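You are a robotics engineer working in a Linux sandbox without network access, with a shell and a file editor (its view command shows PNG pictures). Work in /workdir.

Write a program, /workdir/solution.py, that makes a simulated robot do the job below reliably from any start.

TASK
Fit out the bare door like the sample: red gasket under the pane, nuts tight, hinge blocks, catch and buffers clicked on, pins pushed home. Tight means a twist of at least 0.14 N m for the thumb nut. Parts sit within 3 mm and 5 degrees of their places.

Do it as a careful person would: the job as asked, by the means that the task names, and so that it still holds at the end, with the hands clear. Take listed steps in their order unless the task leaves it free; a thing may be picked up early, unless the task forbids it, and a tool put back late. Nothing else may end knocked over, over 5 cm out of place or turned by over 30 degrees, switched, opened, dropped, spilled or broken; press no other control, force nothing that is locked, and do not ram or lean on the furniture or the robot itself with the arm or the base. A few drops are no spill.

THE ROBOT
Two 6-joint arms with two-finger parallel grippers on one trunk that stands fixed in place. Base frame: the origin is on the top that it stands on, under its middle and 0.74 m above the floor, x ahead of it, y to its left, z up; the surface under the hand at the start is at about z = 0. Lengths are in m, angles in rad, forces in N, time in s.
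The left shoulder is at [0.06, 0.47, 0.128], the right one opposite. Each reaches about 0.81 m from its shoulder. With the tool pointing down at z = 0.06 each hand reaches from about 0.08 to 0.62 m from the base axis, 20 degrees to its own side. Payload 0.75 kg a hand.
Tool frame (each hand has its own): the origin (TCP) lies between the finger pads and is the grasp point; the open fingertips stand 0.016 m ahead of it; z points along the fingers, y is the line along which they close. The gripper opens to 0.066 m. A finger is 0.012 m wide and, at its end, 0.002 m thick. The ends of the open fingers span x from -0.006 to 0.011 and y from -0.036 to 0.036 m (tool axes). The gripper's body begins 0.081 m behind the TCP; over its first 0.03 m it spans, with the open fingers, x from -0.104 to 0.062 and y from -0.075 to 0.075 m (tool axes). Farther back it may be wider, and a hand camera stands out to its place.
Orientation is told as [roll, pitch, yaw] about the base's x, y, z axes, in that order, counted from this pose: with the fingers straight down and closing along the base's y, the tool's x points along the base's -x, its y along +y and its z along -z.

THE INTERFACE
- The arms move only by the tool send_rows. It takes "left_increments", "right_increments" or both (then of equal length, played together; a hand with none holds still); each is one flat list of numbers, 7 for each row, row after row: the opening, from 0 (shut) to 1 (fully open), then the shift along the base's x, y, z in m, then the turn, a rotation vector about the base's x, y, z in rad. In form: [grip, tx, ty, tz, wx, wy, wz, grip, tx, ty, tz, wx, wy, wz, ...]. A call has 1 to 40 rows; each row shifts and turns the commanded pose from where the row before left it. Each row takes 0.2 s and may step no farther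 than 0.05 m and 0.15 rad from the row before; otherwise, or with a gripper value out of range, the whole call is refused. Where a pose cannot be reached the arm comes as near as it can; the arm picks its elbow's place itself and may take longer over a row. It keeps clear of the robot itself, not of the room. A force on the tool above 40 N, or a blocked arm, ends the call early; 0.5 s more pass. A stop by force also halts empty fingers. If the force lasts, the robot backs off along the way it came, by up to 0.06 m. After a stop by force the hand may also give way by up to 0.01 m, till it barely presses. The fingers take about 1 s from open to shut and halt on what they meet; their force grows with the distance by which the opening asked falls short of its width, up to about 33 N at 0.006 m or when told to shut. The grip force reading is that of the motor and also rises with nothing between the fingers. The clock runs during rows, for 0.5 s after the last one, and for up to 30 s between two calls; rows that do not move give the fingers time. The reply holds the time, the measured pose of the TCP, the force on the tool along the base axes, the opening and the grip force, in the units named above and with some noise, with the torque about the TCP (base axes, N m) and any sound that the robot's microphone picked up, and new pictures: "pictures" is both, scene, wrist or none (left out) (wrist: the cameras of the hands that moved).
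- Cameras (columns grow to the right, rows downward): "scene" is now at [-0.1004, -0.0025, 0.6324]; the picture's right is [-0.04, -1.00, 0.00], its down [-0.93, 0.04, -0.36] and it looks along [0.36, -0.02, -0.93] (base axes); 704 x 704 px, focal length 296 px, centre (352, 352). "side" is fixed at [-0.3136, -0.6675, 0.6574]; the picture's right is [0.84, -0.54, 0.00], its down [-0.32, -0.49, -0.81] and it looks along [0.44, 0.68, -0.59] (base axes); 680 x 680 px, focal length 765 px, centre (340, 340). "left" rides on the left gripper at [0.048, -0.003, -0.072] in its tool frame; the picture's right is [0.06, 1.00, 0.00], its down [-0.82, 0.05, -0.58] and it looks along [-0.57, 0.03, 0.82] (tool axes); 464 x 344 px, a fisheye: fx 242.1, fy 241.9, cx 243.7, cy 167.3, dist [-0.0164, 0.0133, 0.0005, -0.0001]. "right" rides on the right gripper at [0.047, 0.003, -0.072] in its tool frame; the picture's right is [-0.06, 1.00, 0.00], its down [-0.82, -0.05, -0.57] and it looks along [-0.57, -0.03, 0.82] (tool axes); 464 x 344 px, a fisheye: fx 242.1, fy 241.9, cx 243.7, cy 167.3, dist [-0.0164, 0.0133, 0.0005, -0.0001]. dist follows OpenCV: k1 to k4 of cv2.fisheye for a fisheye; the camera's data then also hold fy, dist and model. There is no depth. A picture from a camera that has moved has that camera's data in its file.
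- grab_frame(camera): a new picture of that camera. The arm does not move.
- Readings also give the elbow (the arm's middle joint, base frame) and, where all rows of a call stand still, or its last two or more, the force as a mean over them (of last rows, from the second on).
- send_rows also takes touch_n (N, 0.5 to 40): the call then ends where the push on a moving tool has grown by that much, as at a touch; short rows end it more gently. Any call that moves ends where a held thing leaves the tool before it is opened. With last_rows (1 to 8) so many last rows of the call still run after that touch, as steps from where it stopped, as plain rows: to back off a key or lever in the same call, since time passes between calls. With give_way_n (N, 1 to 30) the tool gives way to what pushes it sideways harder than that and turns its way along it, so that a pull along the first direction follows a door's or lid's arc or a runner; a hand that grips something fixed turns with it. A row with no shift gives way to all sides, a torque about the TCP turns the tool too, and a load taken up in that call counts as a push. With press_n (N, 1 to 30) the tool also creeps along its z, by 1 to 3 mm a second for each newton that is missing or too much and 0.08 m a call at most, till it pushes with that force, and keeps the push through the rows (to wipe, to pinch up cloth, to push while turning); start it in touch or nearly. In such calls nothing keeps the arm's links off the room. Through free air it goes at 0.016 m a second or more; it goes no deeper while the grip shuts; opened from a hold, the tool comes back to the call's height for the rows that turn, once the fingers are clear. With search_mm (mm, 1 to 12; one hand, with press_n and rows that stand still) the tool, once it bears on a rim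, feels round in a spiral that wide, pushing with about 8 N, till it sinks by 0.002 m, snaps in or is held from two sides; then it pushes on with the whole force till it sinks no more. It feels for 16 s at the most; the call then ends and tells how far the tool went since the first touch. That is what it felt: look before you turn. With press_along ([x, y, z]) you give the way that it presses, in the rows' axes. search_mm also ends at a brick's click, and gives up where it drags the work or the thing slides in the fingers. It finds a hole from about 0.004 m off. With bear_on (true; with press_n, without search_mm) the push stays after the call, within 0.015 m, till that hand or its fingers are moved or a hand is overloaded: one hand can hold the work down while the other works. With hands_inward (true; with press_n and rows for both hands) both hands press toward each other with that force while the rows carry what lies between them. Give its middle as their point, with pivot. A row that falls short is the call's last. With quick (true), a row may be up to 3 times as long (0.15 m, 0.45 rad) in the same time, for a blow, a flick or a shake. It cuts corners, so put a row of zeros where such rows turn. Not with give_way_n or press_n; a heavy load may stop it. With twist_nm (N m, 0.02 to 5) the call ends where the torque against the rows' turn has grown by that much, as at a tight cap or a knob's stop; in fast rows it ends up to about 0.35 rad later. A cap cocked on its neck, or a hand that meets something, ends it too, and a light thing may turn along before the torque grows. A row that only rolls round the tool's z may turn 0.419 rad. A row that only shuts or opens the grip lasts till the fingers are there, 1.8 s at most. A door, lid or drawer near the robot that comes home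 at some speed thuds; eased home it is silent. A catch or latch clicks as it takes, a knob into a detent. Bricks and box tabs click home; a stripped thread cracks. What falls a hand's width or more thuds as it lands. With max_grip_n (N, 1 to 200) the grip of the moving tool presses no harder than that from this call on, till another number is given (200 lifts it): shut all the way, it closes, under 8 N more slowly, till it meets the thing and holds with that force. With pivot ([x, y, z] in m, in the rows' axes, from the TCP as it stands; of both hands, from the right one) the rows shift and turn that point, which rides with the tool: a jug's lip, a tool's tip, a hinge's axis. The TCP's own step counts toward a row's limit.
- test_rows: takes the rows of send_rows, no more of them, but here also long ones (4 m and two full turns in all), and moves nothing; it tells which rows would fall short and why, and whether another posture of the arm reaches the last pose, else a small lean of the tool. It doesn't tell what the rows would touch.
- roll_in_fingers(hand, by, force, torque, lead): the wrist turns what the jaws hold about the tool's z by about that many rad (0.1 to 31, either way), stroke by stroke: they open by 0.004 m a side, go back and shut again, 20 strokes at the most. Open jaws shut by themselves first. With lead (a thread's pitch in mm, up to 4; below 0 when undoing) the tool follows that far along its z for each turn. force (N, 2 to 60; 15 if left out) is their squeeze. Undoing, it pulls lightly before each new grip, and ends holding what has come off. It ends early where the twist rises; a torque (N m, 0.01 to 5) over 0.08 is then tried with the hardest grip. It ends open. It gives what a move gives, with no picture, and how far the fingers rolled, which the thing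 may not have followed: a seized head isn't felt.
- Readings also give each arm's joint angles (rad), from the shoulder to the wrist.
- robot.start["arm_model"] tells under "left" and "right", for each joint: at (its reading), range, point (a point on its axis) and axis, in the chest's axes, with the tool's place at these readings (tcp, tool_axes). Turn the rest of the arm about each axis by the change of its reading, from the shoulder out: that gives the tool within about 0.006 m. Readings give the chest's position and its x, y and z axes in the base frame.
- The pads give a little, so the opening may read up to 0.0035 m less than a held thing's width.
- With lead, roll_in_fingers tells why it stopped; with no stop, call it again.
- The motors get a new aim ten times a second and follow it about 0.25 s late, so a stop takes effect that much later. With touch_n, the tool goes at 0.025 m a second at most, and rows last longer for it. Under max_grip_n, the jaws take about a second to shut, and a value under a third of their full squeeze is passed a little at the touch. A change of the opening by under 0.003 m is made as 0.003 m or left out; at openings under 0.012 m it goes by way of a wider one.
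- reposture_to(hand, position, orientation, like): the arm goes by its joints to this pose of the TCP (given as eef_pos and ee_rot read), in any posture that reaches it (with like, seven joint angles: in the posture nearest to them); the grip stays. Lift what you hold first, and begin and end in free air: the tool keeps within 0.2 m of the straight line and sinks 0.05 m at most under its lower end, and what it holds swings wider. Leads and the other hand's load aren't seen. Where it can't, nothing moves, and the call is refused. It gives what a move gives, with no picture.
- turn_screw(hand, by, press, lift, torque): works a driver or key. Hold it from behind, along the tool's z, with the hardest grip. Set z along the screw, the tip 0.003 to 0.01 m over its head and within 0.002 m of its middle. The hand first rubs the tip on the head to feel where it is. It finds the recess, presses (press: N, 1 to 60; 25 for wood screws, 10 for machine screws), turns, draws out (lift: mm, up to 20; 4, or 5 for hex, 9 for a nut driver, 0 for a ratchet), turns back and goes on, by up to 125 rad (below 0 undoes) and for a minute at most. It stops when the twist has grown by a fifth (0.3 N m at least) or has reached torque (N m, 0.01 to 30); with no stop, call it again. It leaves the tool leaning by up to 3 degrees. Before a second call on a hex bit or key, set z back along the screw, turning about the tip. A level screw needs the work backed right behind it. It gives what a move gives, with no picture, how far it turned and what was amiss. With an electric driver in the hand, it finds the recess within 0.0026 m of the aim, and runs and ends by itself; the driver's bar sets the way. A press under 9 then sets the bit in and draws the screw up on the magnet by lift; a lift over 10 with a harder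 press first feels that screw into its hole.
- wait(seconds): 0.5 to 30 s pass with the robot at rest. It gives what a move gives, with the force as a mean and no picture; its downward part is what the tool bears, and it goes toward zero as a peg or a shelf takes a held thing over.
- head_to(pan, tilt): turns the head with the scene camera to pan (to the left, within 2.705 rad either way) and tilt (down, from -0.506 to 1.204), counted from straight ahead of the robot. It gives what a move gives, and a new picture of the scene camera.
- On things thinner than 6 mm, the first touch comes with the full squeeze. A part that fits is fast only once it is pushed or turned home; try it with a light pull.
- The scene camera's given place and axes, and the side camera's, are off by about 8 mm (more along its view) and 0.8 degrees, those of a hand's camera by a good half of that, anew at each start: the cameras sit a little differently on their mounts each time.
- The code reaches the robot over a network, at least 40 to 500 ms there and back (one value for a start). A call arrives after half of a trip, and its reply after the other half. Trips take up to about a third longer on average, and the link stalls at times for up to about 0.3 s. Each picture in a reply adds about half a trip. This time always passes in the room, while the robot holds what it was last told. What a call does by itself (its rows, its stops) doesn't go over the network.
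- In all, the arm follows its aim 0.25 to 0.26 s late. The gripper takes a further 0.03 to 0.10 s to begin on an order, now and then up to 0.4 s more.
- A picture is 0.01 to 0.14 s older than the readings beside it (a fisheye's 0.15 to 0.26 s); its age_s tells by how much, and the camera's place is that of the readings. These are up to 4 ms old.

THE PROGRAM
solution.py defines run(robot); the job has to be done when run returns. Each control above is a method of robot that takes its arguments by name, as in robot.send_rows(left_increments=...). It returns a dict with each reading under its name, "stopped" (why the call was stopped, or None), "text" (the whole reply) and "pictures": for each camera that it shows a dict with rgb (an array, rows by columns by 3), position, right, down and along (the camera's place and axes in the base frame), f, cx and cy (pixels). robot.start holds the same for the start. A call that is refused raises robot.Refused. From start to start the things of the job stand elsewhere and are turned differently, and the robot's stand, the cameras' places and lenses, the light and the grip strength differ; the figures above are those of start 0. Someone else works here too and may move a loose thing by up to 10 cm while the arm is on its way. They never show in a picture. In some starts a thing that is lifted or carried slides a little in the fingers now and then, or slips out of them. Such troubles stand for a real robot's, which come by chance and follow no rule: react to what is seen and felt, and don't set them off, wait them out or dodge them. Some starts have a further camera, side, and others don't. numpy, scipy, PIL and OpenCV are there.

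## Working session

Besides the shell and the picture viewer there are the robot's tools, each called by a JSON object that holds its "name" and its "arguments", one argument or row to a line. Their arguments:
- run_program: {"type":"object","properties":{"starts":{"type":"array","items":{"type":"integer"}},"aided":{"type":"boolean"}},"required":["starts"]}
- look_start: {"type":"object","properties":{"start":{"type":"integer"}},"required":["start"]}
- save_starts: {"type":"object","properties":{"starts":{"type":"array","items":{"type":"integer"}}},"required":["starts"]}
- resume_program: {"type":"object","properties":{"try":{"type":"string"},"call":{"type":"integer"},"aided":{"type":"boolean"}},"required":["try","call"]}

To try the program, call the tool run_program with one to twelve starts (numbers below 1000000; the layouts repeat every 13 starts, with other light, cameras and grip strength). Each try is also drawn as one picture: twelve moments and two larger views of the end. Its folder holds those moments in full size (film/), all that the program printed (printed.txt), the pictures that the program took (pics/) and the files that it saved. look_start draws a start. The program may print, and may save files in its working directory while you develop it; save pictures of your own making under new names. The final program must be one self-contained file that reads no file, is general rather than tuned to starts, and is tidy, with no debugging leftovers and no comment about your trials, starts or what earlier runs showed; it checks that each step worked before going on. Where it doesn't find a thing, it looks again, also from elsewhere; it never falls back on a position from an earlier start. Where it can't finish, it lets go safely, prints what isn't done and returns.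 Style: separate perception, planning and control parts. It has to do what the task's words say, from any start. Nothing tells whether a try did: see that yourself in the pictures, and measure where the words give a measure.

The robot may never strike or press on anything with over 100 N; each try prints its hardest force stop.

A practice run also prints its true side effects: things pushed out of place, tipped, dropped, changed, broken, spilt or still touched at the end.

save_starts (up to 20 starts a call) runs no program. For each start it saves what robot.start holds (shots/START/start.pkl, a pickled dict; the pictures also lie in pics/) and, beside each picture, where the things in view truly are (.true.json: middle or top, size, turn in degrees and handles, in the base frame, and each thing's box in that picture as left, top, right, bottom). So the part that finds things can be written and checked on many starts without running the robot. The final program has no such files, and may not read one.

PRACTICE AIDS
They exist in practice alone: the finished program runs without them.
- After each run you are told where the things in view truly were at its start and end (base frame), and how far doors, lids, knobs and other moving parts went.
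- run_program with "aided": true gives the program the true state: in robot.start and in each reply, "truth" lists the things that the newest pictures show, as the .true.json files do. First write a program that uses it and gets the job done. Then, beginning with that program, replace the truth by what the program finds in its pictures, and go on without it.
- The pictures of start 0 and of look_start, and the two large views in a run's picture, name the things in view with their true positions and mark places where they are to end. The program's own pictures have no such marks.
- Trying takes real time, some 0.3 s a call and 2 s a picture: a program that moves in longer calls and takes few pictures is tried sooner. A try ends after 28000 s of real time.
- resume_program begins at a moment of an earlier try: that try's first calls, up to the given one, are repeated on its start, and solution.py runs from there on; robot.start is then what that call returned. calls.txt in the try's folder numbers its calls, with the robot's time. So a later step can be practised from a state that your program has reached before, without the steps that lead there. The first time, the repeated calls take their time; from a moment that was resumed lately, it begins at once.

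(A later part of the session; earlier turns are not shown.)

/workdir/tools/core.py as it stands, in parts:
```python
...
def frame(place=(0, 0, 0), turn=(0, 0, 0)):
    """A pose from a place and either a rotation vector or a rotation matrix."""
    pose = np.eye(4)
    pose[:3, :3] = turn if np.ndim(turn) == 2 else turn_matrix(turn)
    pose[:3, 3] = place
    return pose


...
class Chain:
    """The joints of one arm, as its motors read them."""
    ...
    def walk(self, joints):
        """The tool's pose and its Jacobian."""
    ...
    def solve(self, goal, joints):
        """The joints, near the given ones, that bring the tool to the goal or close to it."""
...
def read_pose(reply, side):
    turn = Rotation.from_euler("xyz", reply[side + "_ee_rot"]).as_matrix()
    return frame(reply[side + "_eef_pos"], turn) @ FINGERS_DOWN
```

```bash
cd /workdir; cat src/20_view.py src/30_calib.py; cat /tmp/t1.py
```

```text
# ======================================================================================================
# Perception: pictures
# ======================================================================================================

class View:
    """A picture with its lens, the pose it was taken from, and its colours sorted by paint."""

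    def __init__(self, picture):
        self.rgb = picture["rgb"].astype(np.float32)
        self.focal = np.array([picture["f"], picture.get("fy", picture["f"])])
        self.centre = np.array([picture["cx"], picture["cy"]])
        self.fisheye = np.array(picture["dist"]) if picture.get("model") == "fisheye" else None
        axes = np.array([picture["right"], picture["down"], picture["along"]]).T
        self.pose = frame(picture["position"], Rotation.from_matrix(axes).as_matrix())
        self.clear = np.ones(self.rgb.shape[:2], np.float32)    # 0 where the robot's own fingers are
        self.paints = {}

    def project(self, points, pose=None):
        pose = self.pose if pose is None else pose
        local = (np.asarray(points) - pose[:3, 3]) @ pose[:3, :3]
        if self.fisheye is None:
            return local[..., :2] / np.maximum(local[..., 2:], 1e-3) * self.focal + self.centre
        radius = length(local[..., :2]) + 1e-12
        angle = np.arctan2(radius, local[..., 2])
        bent = angle * np.polyval(np.r_[self.fisheye[::-1], 1], np.minimum(angle, 1.5) ** 2)
        return local[..., :2] * (bent / radius)[..., None] * self.focal + self.centre

    def shows(self, pixels, margin=3):
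        size = np.array(self.rgb.shape[1::-1])
        return np.all((pixels > margin) & (pixels < size - 1 - margin), axis=-1)

    @staticmethod
    def sample(image, pixels):
        grid = np.clip(pixels, -9, 9999).reshape(len(pixels), -1, 2).astype(np.float32)
        values = cv2.remap(image, grid[..., 0], grid[..., 1], cv2.INTER_LINEAR)
        return values.reshape(pixels.shape[:-1] + image.shape[2:])

    def paint(self, name):
        """Where the picture shows this paint, from 0 to 1."""
        if not self.paints:
            self.paints = sort_paints(self.rgb)
        return self.paints[name]

    def level(self, name):
        """An image that falls where one steps off a thing of this paint."""
        red, green, blue = np.moveaxis(self.rgb, -1, 0)
        return {"steel": red, "white": red, "black": -green, "brass": red - blue, "blue": blue - green,
                "red": red - green, "green": green - np.maximum(red, blue)}[name]

    def trace(self, pixels, normals, reach, paint, beyond=None):
        """Follow each outward normal to where the paint ends. Gives these pixels and which were found."""
        steps = np.arange(-reach - 5, reach + 5.01, 0.5)
        across = normals[:, ::-1] * [1, -1]
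        line = pixels[:, None] + steps[None, :, None] * normals[:, None]

        def profile(image):
            return sum(self.sample(image, line + k * across[:, None]) for k in (-1, 0, 1)) / 3

        def window(values, first, last):
            return np.mean([values[:, spots + k] for k in range(first, last + 1)], 0)

        spots = np.arange(10, len(steps) - 10)
        inner = profile(self.paint(paint))
        outer = profile(self.paint(beyond)) if beyond else 1 - inner
        level = profile(np.ascontiguousarray(self.level(paint)))
        fall = window(level, -2, -1) - window(level, 1, 2)
        fitting = np.minimum(1, 2.5 * window(inner, -6, -1)) * window(outer, 4, 8)
        merit = np.where(fitting > 0.7, np.clip(fall, 0, None) ** 0.5, 0) / (1 + (steps[spots] / reach) ** 2)
        rows, best = np.arange(len(pixels)), merit.argmax(1)
        near = spots[best][:, None] + np.arange(-5, 5)
        drop = np.maximum(level[rows[:, None], near] - level[rows[:, None], near + 1], 0)
        drop = np.maximum(drop - 0.4 * drop.max(1, keepdims=True), 0) + 1e-9
        found = pixels + ((drop * (steps[near] + 0.25)).sum(1) / drop.sum(1))[:, None] * normals
        return found, (merit.max(1) > 0) & (fall[rows, best] > 8) & self.shows(found)

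    def normals(self, points, along, outward, pose=None):
        """Pixels of points on edges, and the edges' outward normals in the picture."""
        pixels = self.project(points, pose)
        normals = unit((self.project(points + 1e-4 * along, pose) - pixels)[:, ::-1] * [1, -1])
        side = np.sum(normals * (self.project(points + 1e-4 * outward, pose) - pixels), 1)
        return pixels, normals * np.where(side < 0, -1, 1)[:, None]


def sort_paints(rgb):
    """Masks of the paints on the bench, judged against the green of its mat."""
    red, green, blue = np.moveaxis(cv2.GaussianBlur(rgb, (0, 0), 0.7), -1, 0)
    greenness = (green - red) / (green + red + 8)
    blueness = (blue - green) / (blue + green + 8)
    matlike = (greenness > 0.1) & (greenness < 0.42) & (blueness > -0.22) & (blueness < -0.02) & (green > 55)
    enough = matlike.sum() > 300
    mat_green = np.median(green[matlike]) if enough else 125.0
    mat_greenness = np.median(greenness[matlike]) if enough else 0.25
    mat_blueness = np.median(blueness[matlike]) if enough else -0.12
    greenish = greenness > 0.55 * mat_greenness
    blue_paint = (blueness > 0.1) & (greenness > 0.1) & (blue > 0.45 * mat_green)
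    green_paint = greenish & (blueness < mat_blueness - 0.11) & (green > 0.4 * mat_green)
    black = (green < 0.42 * mat_green) | (~greenish & (green < 0.9 * mat_green))
    warm = (greenness < 0.08) & (red - blue > 0.16 * red + 8)
    grey = ~greenish & ~warm & ~blue_paint
    masks = {"mat": greenish & ~blue_paint & ~green_paint & (green > 0.36 * mat_green),
             "steel": grey & (green > 0.55 * mat_green),
             "white": ~greenish & ~blue_paint & (green > 0.6 * mat_green) & (red - blue < 0.25 * red + 8),
             "black": black & ~warm & ~blue_paint & ~green_paint,
             "brass": warm & (greenness > -0.28),
             "red": greenness < -0.3,
             "blue": blue_paint,
             "green": green_paint}
    return {name: mask.astype(np.float32) for name, mask in masks.items()}


def bench_grid(centre, half, cell):
    """Points of a level grid: rows run along x, columns along y."""
    x, y = (c + np.arange(-round(h / cell), round(h / cell) + 1) * cell for c, h in zip(centre, half))
    return np.stack(np.meshgrid(x, y, [0.0], indexing="ij"), -1)[:, :, 0]


def door_edges(window):
    """Points on the door's rim, and on its window: places, directions, outward normals, side numbers."""
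    rows = []
    outlines = [(DOOR_HALF, RIM_Z, 1, 0.002)] + [(WINDOW_HALF, FLOOR_Z, -1, 0.005)] * window
    for half, height, facing, corner in outlines:
        for axis in (0, 1):
            for sign in (1, -1):
                along, outward = np.eye(3)[1 - axis], np.eye(3)[axis] * sign
                number = rows[-1][-1] + 1 if rows else 0
                for s in np.arange(corner - half[1 - axis], half[1 - axis] - corner + 1e-9, 0.002):
                    place = outward * half[axis] + along * s + UP * height
                    rows.append(np.r_[place, along, outward * facing, number])
    rows = np.array(rows)
    return rows[:, :3], rows[:, 3:6], rows[:, 6:9], rows[:, 9].astype(int)


def search_door(view, centre, reach, yaws):
    """The door's likeliest pose within reach of centre, and how much of its rim was seen (0 to 1)."""
    cell = 0.002
    grid = bench_grid(centre, np.array(reach) + 0.16, cell)
    pixels = view.project(grid + UP * RIM_Z)
    steel, mat = (view.sample(view.paint(name), pixels) for name in ("steel", "mat"))
    points, _, outward, _ = door_edges(window=False)
    best = (-1.0, None)
    for yaw in yaws:
        score = -0.5
        for image, offset in ((steel - mat, -0.005), (mat - steel, 0.005)):
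            template = np.zeros((161, 161), np.float32)
            cells = np.round(apply(flat(0, 0, 0, yaw), points + offset * outward) / cell).astype(int) + 80
            np.add.at(template, (cells[:, 0], cells[:, 1]), 0.5 / len(points))
            score = score + 0.25 + cv2.matchTemplate(image, template, cv2.TM_CCORR)
        row, column = np.unravel_index(score.argmax(), score.shape)
        if score.max() > best[0]:
            best = (score.max(), flat(*grid[row + 80, column + 80, :2], 0, yaw))
    return best[1], best[0]


def finger_edges(width):
    """Points on the outline of both fingers in the tool frame, as door_edges gives them."""
    rows = []
    for sign in (-1, 1):
        for (a, b), count, outward in zip(FINGER_EDGES, (6, 24, 20), ((0, -1, 0), (0, -1, 0), (1, 0, 0))):
            mirror, number = np.array([1, sign, 1]), rows[-1][-1] + 1 if rows else 0
            for s in np.linspace(0, 1, count):
                place = (a + s * (b - a) + [0, width / 2, 0]) * mirror
                rows.append(np.r_[place, unit(b - a) * mirror, outward * mirror, number])
    rows = np.array(rows)
    return rows[:, :3], rows[:, 3:6], rows[:, 6:9], rows[:, 9].astype(int)


def finger_cover(view, mount, width):
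    """1 where a hand's camera sees past the fingers, 0 on them and on the hand behind them."""
    clear = np.ones(view.rgb.shape[:2], np.uint8)
    tip, back, ridge = FINGER_EDGES
    knuckle = np.array([[0.030, 0.008, -0.026], [0.036, 0.030, -0.030], [0.036, 0.2, -0.03], [-0.02, 0.2, -0.08]])
    corners = np.vstack([back[::-1], [[-0.0013, 0, TIP], [0.0082, 0, TIP]], ridge, knuckle,
                         [[-0.04, 0, -0.08], [-0.04, -width / 2, -0.062], [-0.025, 0.006, -0.048]]])
    outline = np.vstack([np.linspace(a, b, 8) for a, b in zip(corners, np.roll(corners, -1, 0))])
    for sign in (-1, 1):
        pixels = view.project((outline + [0, width / 2, 0]) * [1, sign, 1], mount)
        cv2.fillPoly(clear, [np.round(pixels).astype(np.int32)], 0)
    return cv2.erode(clear, np.ones((3, 3), np.uint8)).astype(np.float32)


def robust_fit(misfit, groups, mean, covariance, start, blur):
    """Most likely values for edge misfits (pixels) and a Gaussian prior; also their covariance.

    Each group of points shares an unknown bias, and points far off count for little."""
    count, biases = len(mean), groups.max() + 1
    member = np.eye(biases)[groups]
    prior = np.diag(np.r_[np.zeros(count), np.full(biases, 0.3 ** -2)])
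    prior[:count, :count] = np.linalg.inv(covariance)
    values, centre = np.r_[start, np.zeros(biases)], np.r_[mean, np.zeros(biases)]
    for scale in (2 * blur, blur, blur):
        errors, jacobian = misfit(values[:count])
        errors, jacobian = errors + member @ values[count:], np.hstack([jacobian, member])
        weights = 1 / (scale ** 2 + errors ** 2)
        information = jacobian.T @ (jacobian * weights[:, None]) + prior
        values = values - np.linalg.solve(information, jacobian.T @ (weights * errors) + prior @ (values - centre))
    return values[:count], np.linalg.inv(information)[:count, :count], misfit(values[:count])[0]


# ======================================================================================================
# Perception: where the hands, their cameras and the door truly are
# ======================================================================================================

class Calibration:
    """A Kalman filter over each arm's joint errors, its camera's mount, and the door's pose."""

    OFFSETS, SAG, MOUNT, DRIFT = slice(0, 6), 6, slice(7, 13), slice(13, 19)
    ARM_SPREAD = np.r_[0.02, 0.015, 0.015, 0.04, 0.04, 0.04, 0.01, [0.005] * 3, [0.007] * 3,
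                       [0.0006] * 3, [0.003] * 3]
    DOOR = np.arange(38, 41)

    def __init__(self, start):
        self.chains = {side: Chain(start, side) for side in SIDES}
        self.slots = {side: np.arange(19) + 19 * i for i, side in enumerate(SIDES)}
        self.mounts = {side: inverse(read_pose(start, side)) @ View(start["pictures"][side]).pose for side in SIDES}
        self.state = np.zeros(41)
        self.covariance = np.diag(np.r_[self.ARM_SPREAD, self.ARM_SPREAD, 1, 1, 1] ** 2)
        self.window_open = True

    @property
    def door(self):
        return flat(*self.state[38:40], 0, self.state[40])

    def set_door(self, pose, spread):
        self.state[self.DOOR] = pose[0, 3], pose[1, 3], yaw_of(pose)
        self.covariance[self.DOOR] = self.covariance[:, self.DOOR] = 0
        self.doubt_door(spread)

    def doubt_door(self, spread):
        self.covariance[self.DOOR, self.DOOR] += (spread * np.array([1, 1, 8])) ** 2

    def travelled(self, side, joint_change):
        """The small posture-bound part of the error is forgotten as the arm moves on."""
        keep = np.exp(-length(joint_change * [1, 1, 1, 1, 1, 0.3]) / 0.6 - 0.01)
        drift = self.slots[side][self.DRIFT]
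        self.state[drift] *= keep
        self.covariance[drift] *= keep
        self.covariance[:, drift] *= keep
        self.covariance[drift, drift] += (1 - keep ** 2) * self.ARM_SPREAD[self.DRIFT] ** 2

    def joint_errors(self, own, joints):
        stretch = np.sin(joints[1] + 0.2) + np.sin(joints[1] + joints[2]) - 1.5
        return own[self.OFFSETS] + own[self.SAG] * stretch * np.eye(6)[1]

    def tool(self, side, joints, own=None):
        own = self.state[self.slots[side]] if own is None else own
        return nudged(self.chains[side].pose(joints + self.joint_errors(own, joints)), own[self.DRIFT])

    def mount(self, side, own=None):
        own = self.state[self.slots[side]] if own is None else own
        return nudged(self.mounts[side], own[self.MOUNT])

    def camera(self, side, joints):
        return self.tool(side, joints) @ self.mount(side)

    def joints_for(self, side, goal, near):
        """The joint readings at which the tool truly stands at the goal."""
        own = self.state[self.slots[side]]
        true = self.chains[side].solve(nudged(goal, -own[self.DRIFT]), near + self.joint_errors(own, near))
        return true - self.joint_errors(own, true - self.joint_errors(own, near))

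    def learn(self, view, slots, camera_of, edges, paint, beyond, reaches, least):
        """Fit the given slots of the state so that the edges fall where the picture shows them."""
        points, along, outward, groups = edges
        mean, spread = self.state[slots], self.covariance[np.ix_(slots, slots)]
        values = mean
        for reach in reaches:
            pixels, normals = view.normals(points, along, outward, camera_of(values))
            found, seen = view.trace(pixels, normals, reach, paint, beyond)
            if seen.sum() < least:
                return False

            def misfit(at):
                camera = camera_of(at)
                errors, by_twist = slopes(lambda twist: np.sum(
                    (view.project(points[seen], nudged(camera, twist)) - found[seen]) * normals[seen], 1), np.zeros(6))
                return errors, by_twist @ slopes(lambda x: gap(camera, camera_of(x)), at)[1]

            values, narrowed, errors = robust_fit(misfit, groups[seen], mean, spread, values, max(0.5, reach / 6))
        close = np.abs(errors) < 1.2
        self.surprise = (values - mean) @ np.linalg.solve(spread, values - mean)
        self.support = np.bincount(groups[seen][close], minlength=groups.max() + 1)
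        if close.sum() < max(least, 0.7 * len(close)) or self.surprise > 60:
            return False
        gain = self.covariance[:, slots] @ np.linalg.inv(spread)
        self.state = self.state + gain @ (values - mean)
        self.covariance = self.covariance - gain @ (spread - narrowed) @ gain.T
        self.covariance = (self.covariance + self.covariance.T) / 2
        return True

    def learn_fingers(self, view, side, width):
        def mount_of(values):
            return nudged(self.mounts[side], values)

        return self.learn(view, self.slots[side][self.MOUNT], mount_of, finger_edges(width), "black", None,
                          (30, 20, 10, 5, 3), 60)

    def learn_door(self, view, side, joints, reaches=(8, 4, 3)):
        def camera_of(values):
            camera = self.tool(side, joints, values[:19]) @ self.mount(side, values[:19])
            return inverse(flat(*values[19:21], 0, values[21])) @ camera

        learnt = self.learn(view, np.r_[self.slots[side], self.DOOR], camera_of, door_edges(self.window_open),
                            "steel", "mat", reaches, 30)
        view.pose = self.camera(side, joints)
        return learnt


def read_pose(reply, side):
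    turn = Rotation.from_euler("xyz", reply[side + "_ee_rot"]).as_matrix()
    return frame(reply[side + "_eef_pos"], turn) @ FINGERS_DOWN
import sys,pickle,time; sys.path.insert(0,'/workdir/tools')
from core import *
np.set_printoptions(precision=1,suppress=True,linewidth=200,floatmode='fixed',sign=' ')
ims=[]
for s in map(int,sys.argv[1:]):
    L=pickle.load(open(f'runs/004_start{s}/log.pkl','rb')); st=L[0]['r']; C=Calibration(st)
    v=View(st['pictures']['scene']); t0=time.time()
    D,sc=search_door(v,(0.2,0),(0.2,0.25),np.radians(np.arange(-180,0,3))); print(s,D[:2,3]*1e3,np.degrees(yaw_of(D)),sc,time.time()-t0,st['truth'][0]['centre'],st['truth'][0]['yaw'])
    C.set_door(D,0.008); last={}
    for i,e in enumerate(L):
        r=e['r']; h=e.get('h')
        if h not in SIDES or h not in r.get('pictures',{}): continue
        q=C.chains[h].solve(read_pose(r,h),np.array(r[h+'_joint angles'])[Chain.MOVING]); v=View(r['pictures'][h]); t0=time.time()
        first=h not in last
        if first:
            ok=C.learn_fingers(v,h,r[h+'_grip_width']); print('fing',ok,C.support,C.mount(h)[:3,3]*1e3,C.state[C.slots[h]][10:13]*1e3)
            v.pose=C.camera(h,q); D,sc=search_door(v,C.door[:2,3],(0.05,0.05),yaw_of(C.door)+np.radians(np.arange(-12,13,2))); print('  search',gap(C.door,D)*1e3,sc)
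            C.set_door(D,0.01)
        else: C.travelled(h,q-last[h])
        last[h]=q; b=inverse(C.door)@C.tool(h,q)
        ok=C.learn_door(v,h,q,(16,8,4,3) if i<8 or 31<i<36 else (8,4,3))
        if s==0 or not ok: print(i,h,ok,'%.0f'%C.surprise,C.support,gap(b,inverse(C.door)@C.tool(h,q))*1e3,C.state[38:]*1e3,'%.2f'%(time.time()-t0))
        if i in (22,24,26):
            im=v.rgb.copy(); cl=finger_cover(v,C.mount(h),r[h+'_grip_width']); im[...,0]+=60*(1-cl); ims.append(im[...,::-1])
cv2.imwrite('view/a.png',np.hstack(ims[:3]))
```

View /workdir/start0/pics/000_scene.png

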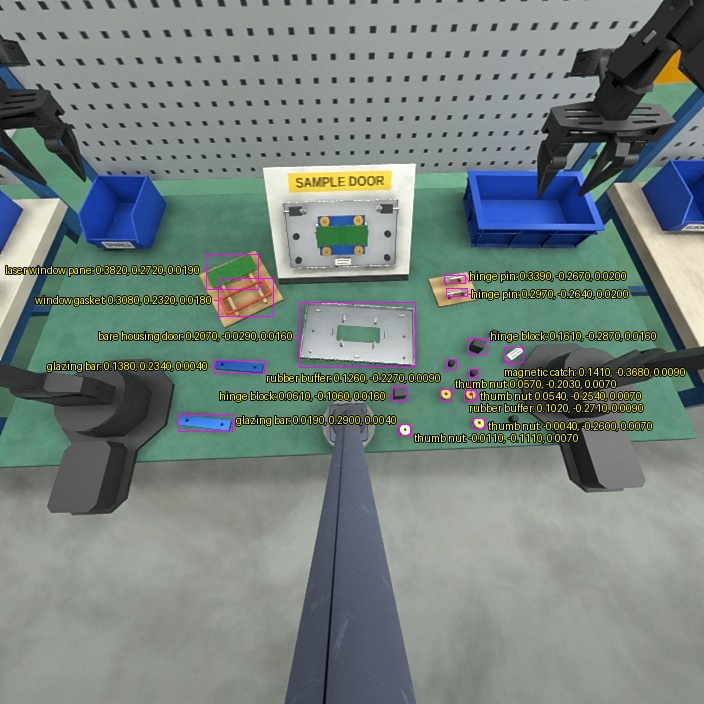

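View /workdir/start0/pics/000_side.png

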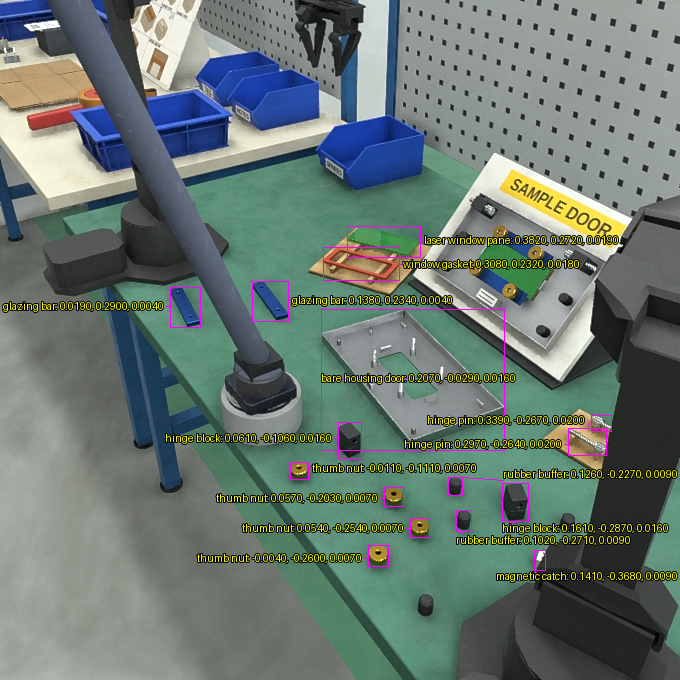

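```bash
cd /workdir; ls shots/0 shots/0/pics; python3 -c "
import json
d=json.load(open('shots/0/pics/'+[f for f in __import__('os').listdir('shots/0/pics') if 'scene' in f and 'true' in f][0]))
for t in (d if isinstance(d,list) else d.get('things',d)): print(t)
"; cat tools/mont.py; ls runs/003_start0/pics | head -100 | tr '\n' ' '
```

```text
shots/0:
pics
start.pkl

shots/0/pics:
000_left.json
000_left.png
000_left.true.json
000_right.json
000_right.png
000_right.true.json
000_scene.json
000_scene.png
000_scene.true.json
000_side.json
000_side.png
000_side.true.json
{'name': 'bare housing door', 'centre': [0.207, -0.029, 0.016], 'size': [0.25, 0.14, 0.032], 'yaw': -96.0, 'tilt': 0, 'foot_top_z': [0.0, 0.032], 'box': [299, 302, 415, 367]}
{'name': 'window gasket', 'centre': [0.308, 0.232, 0.018], 'size': [0.116, 0.052, 0.004], 'yaw': -62.0, 'tilt': 0, 'foot_top_z': [0.016, 0.02], 'box': [218, 278, 273, 316]}
{'name': 'laser window pane', 'centre': [0.382, 0.272, 0.019], 'size': [0.116, 0.052, 0.006], 'yaw': -62.0, 'tilt': 0, 'foot_top_z': [0.016, 0.022], 'box': [206, 254, 258, 289]}
{'name': 'glazing bar', 'centre': [0.019, 0.29, 0.004], 'size': [0.104, 0.02, 0.008], 'yaw': -99.0, 'tilt': 0, 'foot_top_z': [0.0, 0.008], 'box': [178, 415, 232, 431]}
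{'name': 'glazing bar', 'centre': [0.138, 0.234, 0.004], 'size': [0.104, 0.02, 0.008], 'yaw': -97.0, 'tilt': 0, 'foot_top_z': [0.0, 0.008], 'box': [214, 360, 264, 373]}
{'name': 'hinge pin', 'centre': [0.297, -0.264, 0.02], 'size': [0.012, 0.012, 0.05], 'yaw': 106.0, 'tilt': 90, 'foot_top_z': [0.014, 0.026], 'box': [446, 288, 467, 296]}
{'name': 'hinge pin', 'centre': [0.339, -0.267, 0.02], 'size': [0.012, 0.012, 0.05], 'yaw': 94.0, 'tilt': 90, 'foot_top_z': [0.014, 0.026], 'box': [444, 275, 465, 283]}
{'name': 'thumb nut', 'centre': [-0.011, -0.111, 0.007], 'size': [0.02, 0.02, 0.014], 'yaw': -58.0, 'tilt': 0, 'foot_top_z': [0.0, 0.014], 'box': [399, 424, 410, 435]}
{'name': 'thumb nut', 'centre': [0.054, -0.254, 0.007], 'size': [0.02, 0.02, 0.014], 'yaw': -83.0, 'tilt': 0, 'foot_top_z': [0.0, 0.014], 'box': [464, 390, 476, 400]}
{'name': 'thumb nut', 'centre': [0.057, -0.203, 0.007], 'size': [0.02, 0.02, 0.014], 'yaw': -127.0, 'tilt': 0, 'foot_top_z': [0.0, 0.014], 'box': [440, 389, 451, 400]}
{'name': 'thumb nut', 'centre': [-0.004, -0.26, 0.007], 'size': [0.02, 0.02, 0.014], 'yaw': -123.0, 'tilt': 0, 'foot_top_z': [0.0, 0.014], 'box': [473, 418, 484, 429]}
{'name': 'hinge block', 'centre': [0.061, -0.106, 0.016], 'size': [0.024, 0.018, 0.033], 'yaw': -89.0, 'tilt': 0, 'foot_top_z': [0.0, 0.033], 'box': [392, 387, 407, 400]}
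{'name': 'hinge block', 'centre': [0.161, -0.287, 0.016], 'size': [0.024, 0.018, 0.033], 'yaw': -116.0, 'tilt': 0, 'foot_top_z': [0.0, 0.033], 'box': [468, 338, 486, 354]}
{'name': 'magnetic catch', 'centre': [0.141, -0.368, 0.009], 'size': [0.036, 0.014, 0.018], 'yaw': -59.0, 'tilt': 0, 'foot_top_z': [0.0, 0.018], 'box': [504, 347, 523, 362]}
{'name': 'rubber buffer', 'centre': [0.126, -0.227, 0.009], 'size': [0.015, 0.015, 0.018], 'yaw': -89.0, 'tilt': 0, 'foot_top_z': [0.0, 0.018], 'box': [447, 359, 456, 368]}
{'name': 'rubber buffer', 'centre': [0.102, -0.271, 0.009], 'size': [0.015, 0.015, 0.018], 'yaw': -64.0, 'tilt': 0, 'foot_top_z': [0.0, 0.018], 'box': [469, 369, 478, 377]}
import sys,cv2,numpy as np,os
def mont(files,out,cols=3,scale=1.3,crop=None):
    ims=[]
    for f in files:
        im=cv2.imread(f) if isinstance(f,str) else f
        if crop: im=im[crop[1]:crop[3],crop[0]:crop[2]]
        im=cv2.resize(im,None,fx=scale,fy=scale,interpolation=cv2.INTER_CUBIC)
        if isinstance(f,str): cv2.putText(im,os.path.basename(f)[:-4],(5,18),0,0.55,(0,255,255),1)
        ims.append(im)
    h=max(i.shape[0] for i in ims); w=max(i.shape[1] for i in ims)
    ims=[cv2.copyMakeBorder(i,0,h-i.shape[0],0,w-i.shape[1],0) for i in ims]
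    while len(ims)%cols: ims.append(np.zeros_like(ims[0]))
    cv2.imwrite(out,np.vstack([np.hstack(ims[i:i+cols]) for i in range(0,len(ims),cols)]))
if __name__=='__main__':
    import argparse
    a=argparse.ArgumentParser(); a.add_argument('files',nargs='+'); a.add_argument('-o',default='/workdir/view/a.png'); a.add_argument('-c',type=int,default=3); a.add_argument('-s',type=float,default=1.3); a.add_argument('-r',type=int,nargs=4)
    a=a.parse_args(); mont(a.files,a.o,a.c,a.s,a.r)
000_left.json 000_left.png 000_right.json 000_right.png 000_scene.json 000_scene.png 000_side.json 000_side.png 107_right.json 107_right.png 108_right.json 108_right.png 110_right.json 110_right.png 111_right.json 111_right.png 112_right.json 112_right.png 113_right.json 113_right.png 118_right.json 118_right.png 
```

```bash
cd /workdir; ls runs/002_start0/pics | grep png | tr '\n' ' '; ls runs/003_start1/pics | grep png| tr '\n' ' ';  python3 tools/mont.py runs/003_start0/pics/1*_right.png -c 3 -s 1.3
```

```text
000_left.png 000_right.png 000_scene.png 000_side.png 003_right.png 003_scene.png 005_right.png 006_right.png 007_right.png 009_right.png 010_right.png 012_right.png 013_right.png 014_right.png 016_right.png 016_scene.png 000_left.png 000_right.png 000_scene.png 000_side.png 107_right.png 109_right.png 110_right.png 111_right.png 112_right.png 114_right.png 118_right.png 
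```

View /workdir/view/a.png

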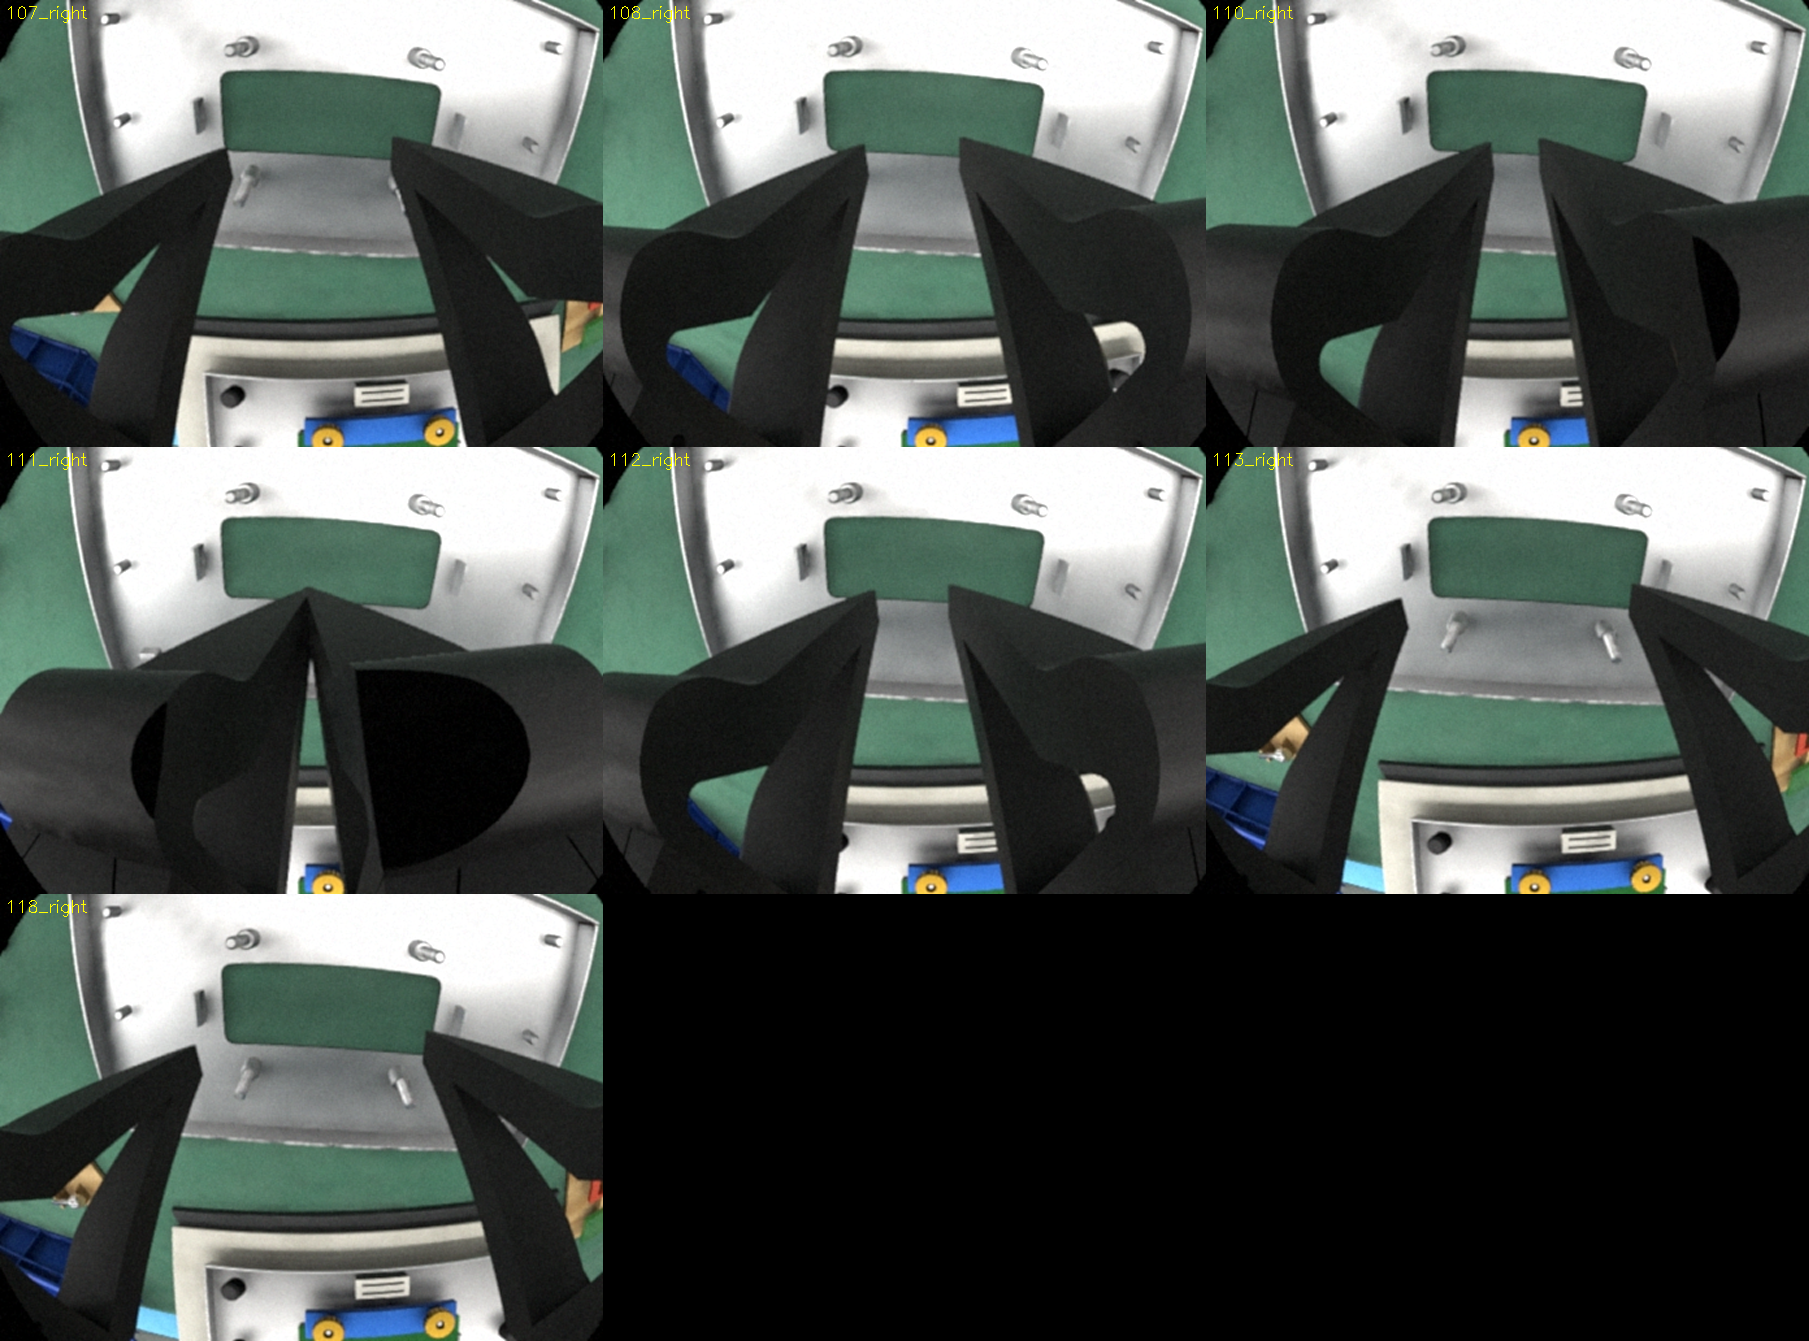

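```bash
cd /workdir; cat tools/probe.py; ls runs/003_start0 runs/004_start0; cat > /tmp/t2.py <<'E'
import sys,pickle; sys.path.insert(0,'/workdir/tools')
from core import *
np.set_printoptions(precision=2,suppress=True,linewidth=200)
L=pickle.load(open('runs/003_start0/log.pkl','rb'))
print(type(L),len(L)); print({k:(v if k!='r' else list(v)) for k,v in L[5].items()}); print(L[5]['r']['text'])
E
python3 /tmp/t2.py
```

```text
import numpy as np, os, sys, time, pickle
from scipy.spatial.transform import Rotation as Rot
R0=np.diag([-1.,1,-1])
def pose(r,h):
    return np.array(r[h+'_eef_pos']), Rot.from_euler('xyz',r[h+'_ee_rot']).as_matrix()@R0
def ori(yaw,pitch=0,roll=0):
    return Rot.from_euler('xyz',[roll,pitch,yaw]).as_matrix()@R0
class P:
    def __init__(s,robot):
        s.robot=robot; r=robot.start; s.r=r
        s.cmd={h:pose(r,h) for h in ('left','right')}; s.grip={'left':1,'right':1}
        s.log=[dict(tag='start',r=r)]
    def go(s,h,p=None,R=None,grip=None,pics=None,step=0.04,hold=0,tag='',n=None,**kw):
        p0,Ra=s.cmd[h]
        if p is None: p=p0
        if R is None: R=Ra
        if grip is None: grip=s.grip[h]
        s.grip[h]=grip
        w=Rot.from_matrix(R@Ra.T).as_rotvec(); d=np.array(p)-p0
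        n=n or int(max(1,np.ceil(np.linalg.norm(d)/step),np.ceil(np.linalg.norm(w)/0.14)))
        rows=[]
        for i in range(n): rows+=[grip,*(d/n),*(w/n)]
        for i in range(hold): rows+=[grip,0,0,0,0,0,0]
        kw[h+'_increments']=[float(x) for x in rows]
        if pics: kw['pictures']=pics
        t0=time.time()
        r=s.robot.send_rows(**kw); s.r=r
        s.cmd[h]=(np.array(p,float),R)
        s.log.append(dict(tag=tag,h=h,cmd=s.cmd[h],kw=kw,r=r,real=time.time()-t0))
        if r['stopped']: print('STOP',tag,r['stopped'])
        return r
    def grab(s,cam,tag=''):
        r=s.robot.grab_frame(camera=cam); s.log.append(dict(tag=tag,h=cam,r=r)); return r
    def save(s): pickle.dump(s.log,open('log.pkl','wb'))
runs/003_start0:
calls.txt
film
film.png
log.pkl
pics
printed.txt
solution.py

runs/004_start0:
calls.txt
film
film.png
log.pkl
pics
printed.txt
solution.py
<class 'list'> 100
{'tag': 'still', 'h': 'right', 'cmd': (array([ 0.21, -0.03,  0.08]), array([[-1.,  0.,  0.],
       [ 0.,  1.,  0.],
       [ 0.,  0., -1.]])), 'kw': {'right_increments': [1.0, 0.0, 0.0, 0.0, 0.0, 0.0, 0.0]}, 'r': ['stopped', 'text', 't', 'left_eef_pos', 'left_ee_rot', 'left_contact_force', 'left_mean force', 'left_ft_torque', 'left_grip_width', 'left_grip_force', 'left_joint angles', 'left_elbow', 'right_eef_pos', 'right_ee_rot', 'right_contact_force', 'right_mean force', 'right_ft_torque', 'right_grip_width', 'right_grip_force', 'right_joint angles', 'right_elbow', "right joints allow a turn about the tool's z of", 'chest position', 'chest axes', 'head pan, tilt', 'truth', 'pictures'], 'real': 1.7383780479431152}
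t: 6.9
left_eef_pos: [0.3014, 0.3493, 0.2508]
left_ee_rot: [0.01, 0.002, 0.0]
left_contact_force: [3.7, -1.1, 2.6]
left_mean force: [3.38, -1.52, 1.92]
left_ft_torque: [0.01, 0.05, -0.09]
left_grip_width: 0.0661
left_grip_force: 0.1
left_joint angles: [0.469, -0.288, 0.0, 1.799, -0.007, 1.639, 0.466]
left_elbow: [0.035, 0.483, 0.4328]
right_eef_pos: [0.2074, -0.0299, 0.0802]
right_ee_rot: [0.0, -0.012, 0.005]
right_contact_force: [0.9, -0.4, 1.9]
right_mean force: [0.2, 0.5, 1.68]
right_ft_torque: [-0.04, 0.09, 0.02]
right_grip_width: 0.0661
right_grip_force: 0.1
right_joint angles: [1.251, 0.431, 0.0, 1.466, -0.01, 1.243, 1.25]
right_elbow: [0.116, -0.3, 0.376]
right joints allow a turn about the tool's z of: [1.745, -4.189]
chest position: [0.0, 0.0, 0.128]
chest axes: [[1.0, 0.0, 0.0], [0.0, 1.0, 0.0], [0.0, 0.0, 1.0]]
head pan, tilt: [-0.044, 1.201]
```

```bash
cd /workdir; cat > /tmp/t2.py <<'E'
import sys,pickle; sys.path.insert(0,'/workdir/tools')
from core import *
np.set_printoptions(precision=2,suppress=True,linewidth=200)
for s in (0,1,2):
    L=pickle.load(open(f'runs/003_start{s}/log.pkl','rb')); st=L[0]['r']
    ch=Chain(st,'right'); D=[];T=[]
    for e in L[1:]:
        if e.get('h')!='right' or 'cmd' not in e: continue
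        r=e['r']; q=ch.solve(read_pose(r,'right'),np.array(r['right_joint angles'])[Chain.MOVING])
        c=ch.solve(frame(e['cmd'][0],e['cmd'][1]),q)
        if np.abs(c-q).max()>0.05: continue
        J=ch.walk(q)[1]; f=r.get('right_mean force',r['right_contact_force'])
        T.append(J.T@np.r_[f,r['right_ft_torque']]); D.append(c-q)
    D=np.array(D);T=np.array(T)
    print(s,len(D))
    for j in range(6):
        A=np.c_[D[:,j],np.ones(len(D))]; k=np.linalg.lstsq(A,T[:,j],rcond=None)[0]
        print('  J',j+1,'k %.1f off %.3f res %.3f'%(k[0],k[1],np.std(A@k-T[:,j])),'c-q pct',np.percentile(D[:,j],[3,25,50,75,97])*1e3)
    if s==0: print(np.c_[D*1e3][:90])
E
python3 /tmp/t2.py
```

```text
0 97
  J 1 k -9.7 off -0.043 res 0.210 c-q pct [-9.98 -7.17 -4.76 -3.46  1.33]
  J 2 k -8.8 off 0.037 res 0.522 c-q pct [-21.17 -10.69  -7.38   0.45   6.12]
  J 3 k -152.0 off -1.713 res 0.597 c-q pct [-23.25 -14.94 -10.    -6.72   1.28]
  J 4 k 2.0 off -0.001 res 0.096 c-q pct [ 7.41 11.26 11.77 12.88 16.71]
  J 5 k 90.0 off -0.339 res 0.635 c-q pct [-5.22  0.74  2.89  5.62  9.07]
  J 6 k -7.9 off -0.059 res 0.027 c-q pct [-16.6  -10.75  -8.38  -4.7    0.55]
[[  5.54   0.83   1.52   1.15  -0.71   8.61]
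 [ -4.18   9.95 -30.77   9.82  13.55   0.43]
 [ -2.51   4.89  -5.2   10.01   3.49  -0.7 ]
 [ -3.46   5.06  -7.59  12.02   6.33  -2.33]
 [ -2.72   4.12  -6.76  10.35   4.86  -1.04]
 [ -2.65   4.21  -7.61  10.35   5.62  -0.98]
 [ -6.93   5.73 -12.2   10.36   8.7   -5.28]
 [ -8.95   4.55 -14.17  11.69   8.04 -10.75]
 [ -9.39   4.31 -17.67  11.7    5.48 -13.21]
 [-10.37   5.93 -20.34  11.72   6.56 -14.19]
 [ -8.3    4.96 -18.75  11.76   6.01 -12.11]
 [ -4.14   2.36 -14.49  11.77   4.34  -7.95]
 [ -0.17  -0.1  -10.45  11.77   2.76  -3.98]
 [  1.24  -2.1   -7.87  11.75   2.16  -2.58]
 [  0.35  -3.47  -7.04  11.05   4.53  -3.26]
 [  0.96  -5.93  -9.73  12.04   6.81  -3.04]
 [  0.55  -7.54  -6.42  11.67   2.86  -1.32]
 [  0.63  -9.65  -7.22  11.62   5.7   -3.25]
 [  0.09 -10.64  -7.4   12.24   4.94  -2.03]
 [ -4.16  -8.25 -11.31  12.23   6.46  -6.28]
 [ -7.99  -6.03 -14.94  12.24   7.87 -10.11]
 [ -7.55  -5.15 -16.36  12.59   7.5  -11.78]
 [ -6.12   0.68 -18.49  12.56   3.79 -10.25]
 [ -4.76   6.08 -20.25  12.93   5.52  -8.94]
 [ -3.74   6.45 -21.57  12.91   6.47  -7.87]
 [ -2.11   5.38 -20.88  12.9    6.85  -6.19]
 [ -1.17   5.68 -21.38  12.88   7.05  -5.2 ]
 [ -2.55  -0.96 -10.4   12.88   2.71  -6.58]
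 [ -4.02  -7.06  -7.74  13.55   4.24  -8.35]
 [ -4.83 -12.5   -4.1   12.54   2.58  -8.89]
 [ -6.05 -19.02  -2.65  12.5    1.33 -10.17]
 [ -7.17 -19.57  -4.04  11.49  -0.19 -10.98]
 [ -7.81 -21.15  -4.05  11.53   1.4  -11.7 ]
 [ -8.8  -21.29  -3.61  11.56   1.11 -12.74]
 [ -8.58 -19.41  -4.72  11.61   0.35 -12.57]
 [ -7.12 -12.12 -16.9   11.97   7.45 -11.26]
 [ -5.94  -6.24 -21.48  12.95   6.46 -10.37]
 [ -4.98   0.45 -25.24  13.3    8.89  -9.48]
 [ -4.29  -2.45 -20.44  13.27   7.01  -8.68]
 [ -4.08  -5.59 -22.02  12.57   7.31  -8.2 ]
 [ -4.42  -6.85 -19.56  12.53   6.11  -8.45]
 [ -3.87  -9.19 -21.73  11.52   7.15  -7.53]
 [ -4.21 -11.48 -17.64  12.13   3.44  -7.96]
 [ -4.55  -8.72 -14.42  13.47  -0.03  -8.75]
 [ -4.82  -5.6  -11.7   13.19   1.41  -8.98]
 [ -4.55  -4.53  -7.08  13.58   1.1   -8.86]
 [ -4.62  -2.01  -5.21  12.96   1.77  -8.77]
 [ -4.41  -0.71  -2.75  12.32  -0.08  -8.38]
 [ -4.49   2.71  -9.42  12.36   3.16  -8.58]
 [ -4.42   3.32  -6.2   12.72   1.54  -8.65]
 [ -4.36   4.64  -5.19  12.76   2.38  -8.64]
 [ -4.63   1.71  -8.87  13.42   7.08  -9.14]
 [ -4.69  -1.05 -12.12  13.01   4.56  -9.06]
 [ -4.76  -2.54 -16.76  12.62   5.31  -8.98]
 [ -7.08 -10.69  -2.67  18.74  -5.07 -13.34]
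 [ -7.52 -18.39   1.24  11.88  -6.53 -11.56]
 [ -9.97 -21.95  -2.1   15.16  -1.8  -15.24]
 [ -9.54 -24.31   3.3   16.43  -7.61 -15.37]
 [ -7.86 -15.75 -12.62  12.09   4.76 -12.03]
 [ -5.56  -8.1  -23.11   7.5   10.39  -8.07]
 [ -3.97  -2.19 -17.98  16.13   3.09  -7.42]
 [ -1.71   6.4  -24.26  13.41  11.55  -2.2 ]
 [ -0.97   3.81 -19.79   9.32   5.21  -2.03]
 [ -0.4    2.77 -17.5   11.34   4.6   -0.08]
 [ -2.51  -5.76  -5.49  15.94   3.6   -4.7 ]
 [ -4.34 -12.73   3.83  15.27  -6.34  -7.3 ]
 [ -8.55 -10.66  -4.03  12.27   1.81 -10.37]
 [-10.11  -7.84  -9.97  15.56   5.14 -12.74]
 [-11.54  -5.55 -12.24  19.92   2.53 -13.27]
 [ -9.16  -2.6  -14.63  14.77   0.74 -17.95]
 [ -4.01  -5.03 -11.52  10.04  -2.02  -9.58]
 [ -0.03  -7.38  -7.31   9.39  -2.18  -6.67]
 [ -0.66 -10.75  -6.72   8.66   2.38  -6.27]
 [  1.99 -12.25  -4.68   5.99  -0.15  -2.96]
 [ -1.03 -15.03  -3.78  11.48  -1.96  -9.09]
 [  3.13 -15.82  -2.84   6.75  -4.54  -2.55]
 [ -3.05 -14.31  -5.67  12.79   1.6  -14.6 ]
 [ -8.47 -11.87  -9.68  18.85   2.07 -14.8 ]
 [ -8.08 -10.66 -11.59  11.04   3.6  -14.76]
 [ -7.89 -11.29 -10.21  11.23   2.95 -16.63]
 [ -7.78 -11.19 -10.02  11.47   2.79 -16.59]
 [ -7.47 -10.8  -10.    10.85  -0.98 -15.04]
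 [ -7.43 -10.78  -9.99  10.78   2.15  -1.  ]
 [ -7.17  -9.84 -11.22  10.61  -0.83  -1.67]
 [ -6.97 -10.46  -9.78  10.69   3.65   3.47]
 [ -7.05 -11.86  -8.6   10.67  -0.43  -3.57]
 [ -6.49 -10.46  -9.88  10.42  -3.8   -0.91]
 [ -6.88 -10.39  -9.23  11.26  -1.15   1.39]
 [ -6.75  -9.66 -10.09  11.26  -1.02 -10.47]
 [ -6.59  -9.61  -9.83  10.68  -2.52 -17.1 ]]
1 1
  J 1 k 0.0 off 0.246 res 0.000 c-q pct [0.73 0.73 0.73 0.73 0.73]
  J 2 k 0.0 off -0.210 res 0.000 c-q pct [-6.12 -6.12 -6.12 -6.12 -6.12]
  J 3 k -0.0 off -1.433 res 0.000 c-q pct [16.71 16.71 16.71 16.71 16.71]
  J 4 k -0.0 off 0.190 res 0.000 c-q pct [-1.74 -1.74 -1.74 -1.74 -1.74]
  J 5 k 0.0 off -0.761 res 0.000 c-q pct [-13.04 -13.04 -13.04 -13.04 -13.04]
  J 6 k 0.0 off 0.080 res 0.000 c-q pct [0.61 0.61 0.61 0.61 0.61]
2 97
  J 1 k -25.1 off -0.159 res 0.263 c-q pct [-11.06  -8.84  -8.04  -6.22  -0.95]
  J 2 k 6.2 off 0.078 res 0.510 c-q pct [-19.78  -8.11  -4.93   2.64   8.05]
  J 3 k -159.8 off -3.207 res 0.780 c-q pct [-30.37 -24.58 -20.98 -14.81 -10.84]
  J 4 k 0.8 off 0.031 res 0.114 c-q pct [ 5.26 10.21 10.74 11.48 13.03]
  J 5 k 91.3 off -0.688 res 0.753 c-q pct [ 0.97  4.61  7.29  9.84 13.57]
  J 6 k -8.0 off -0.051 res 0.040 c-q pct [-16.55 -10.54  -8.61  -5.94  -0.12]
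```

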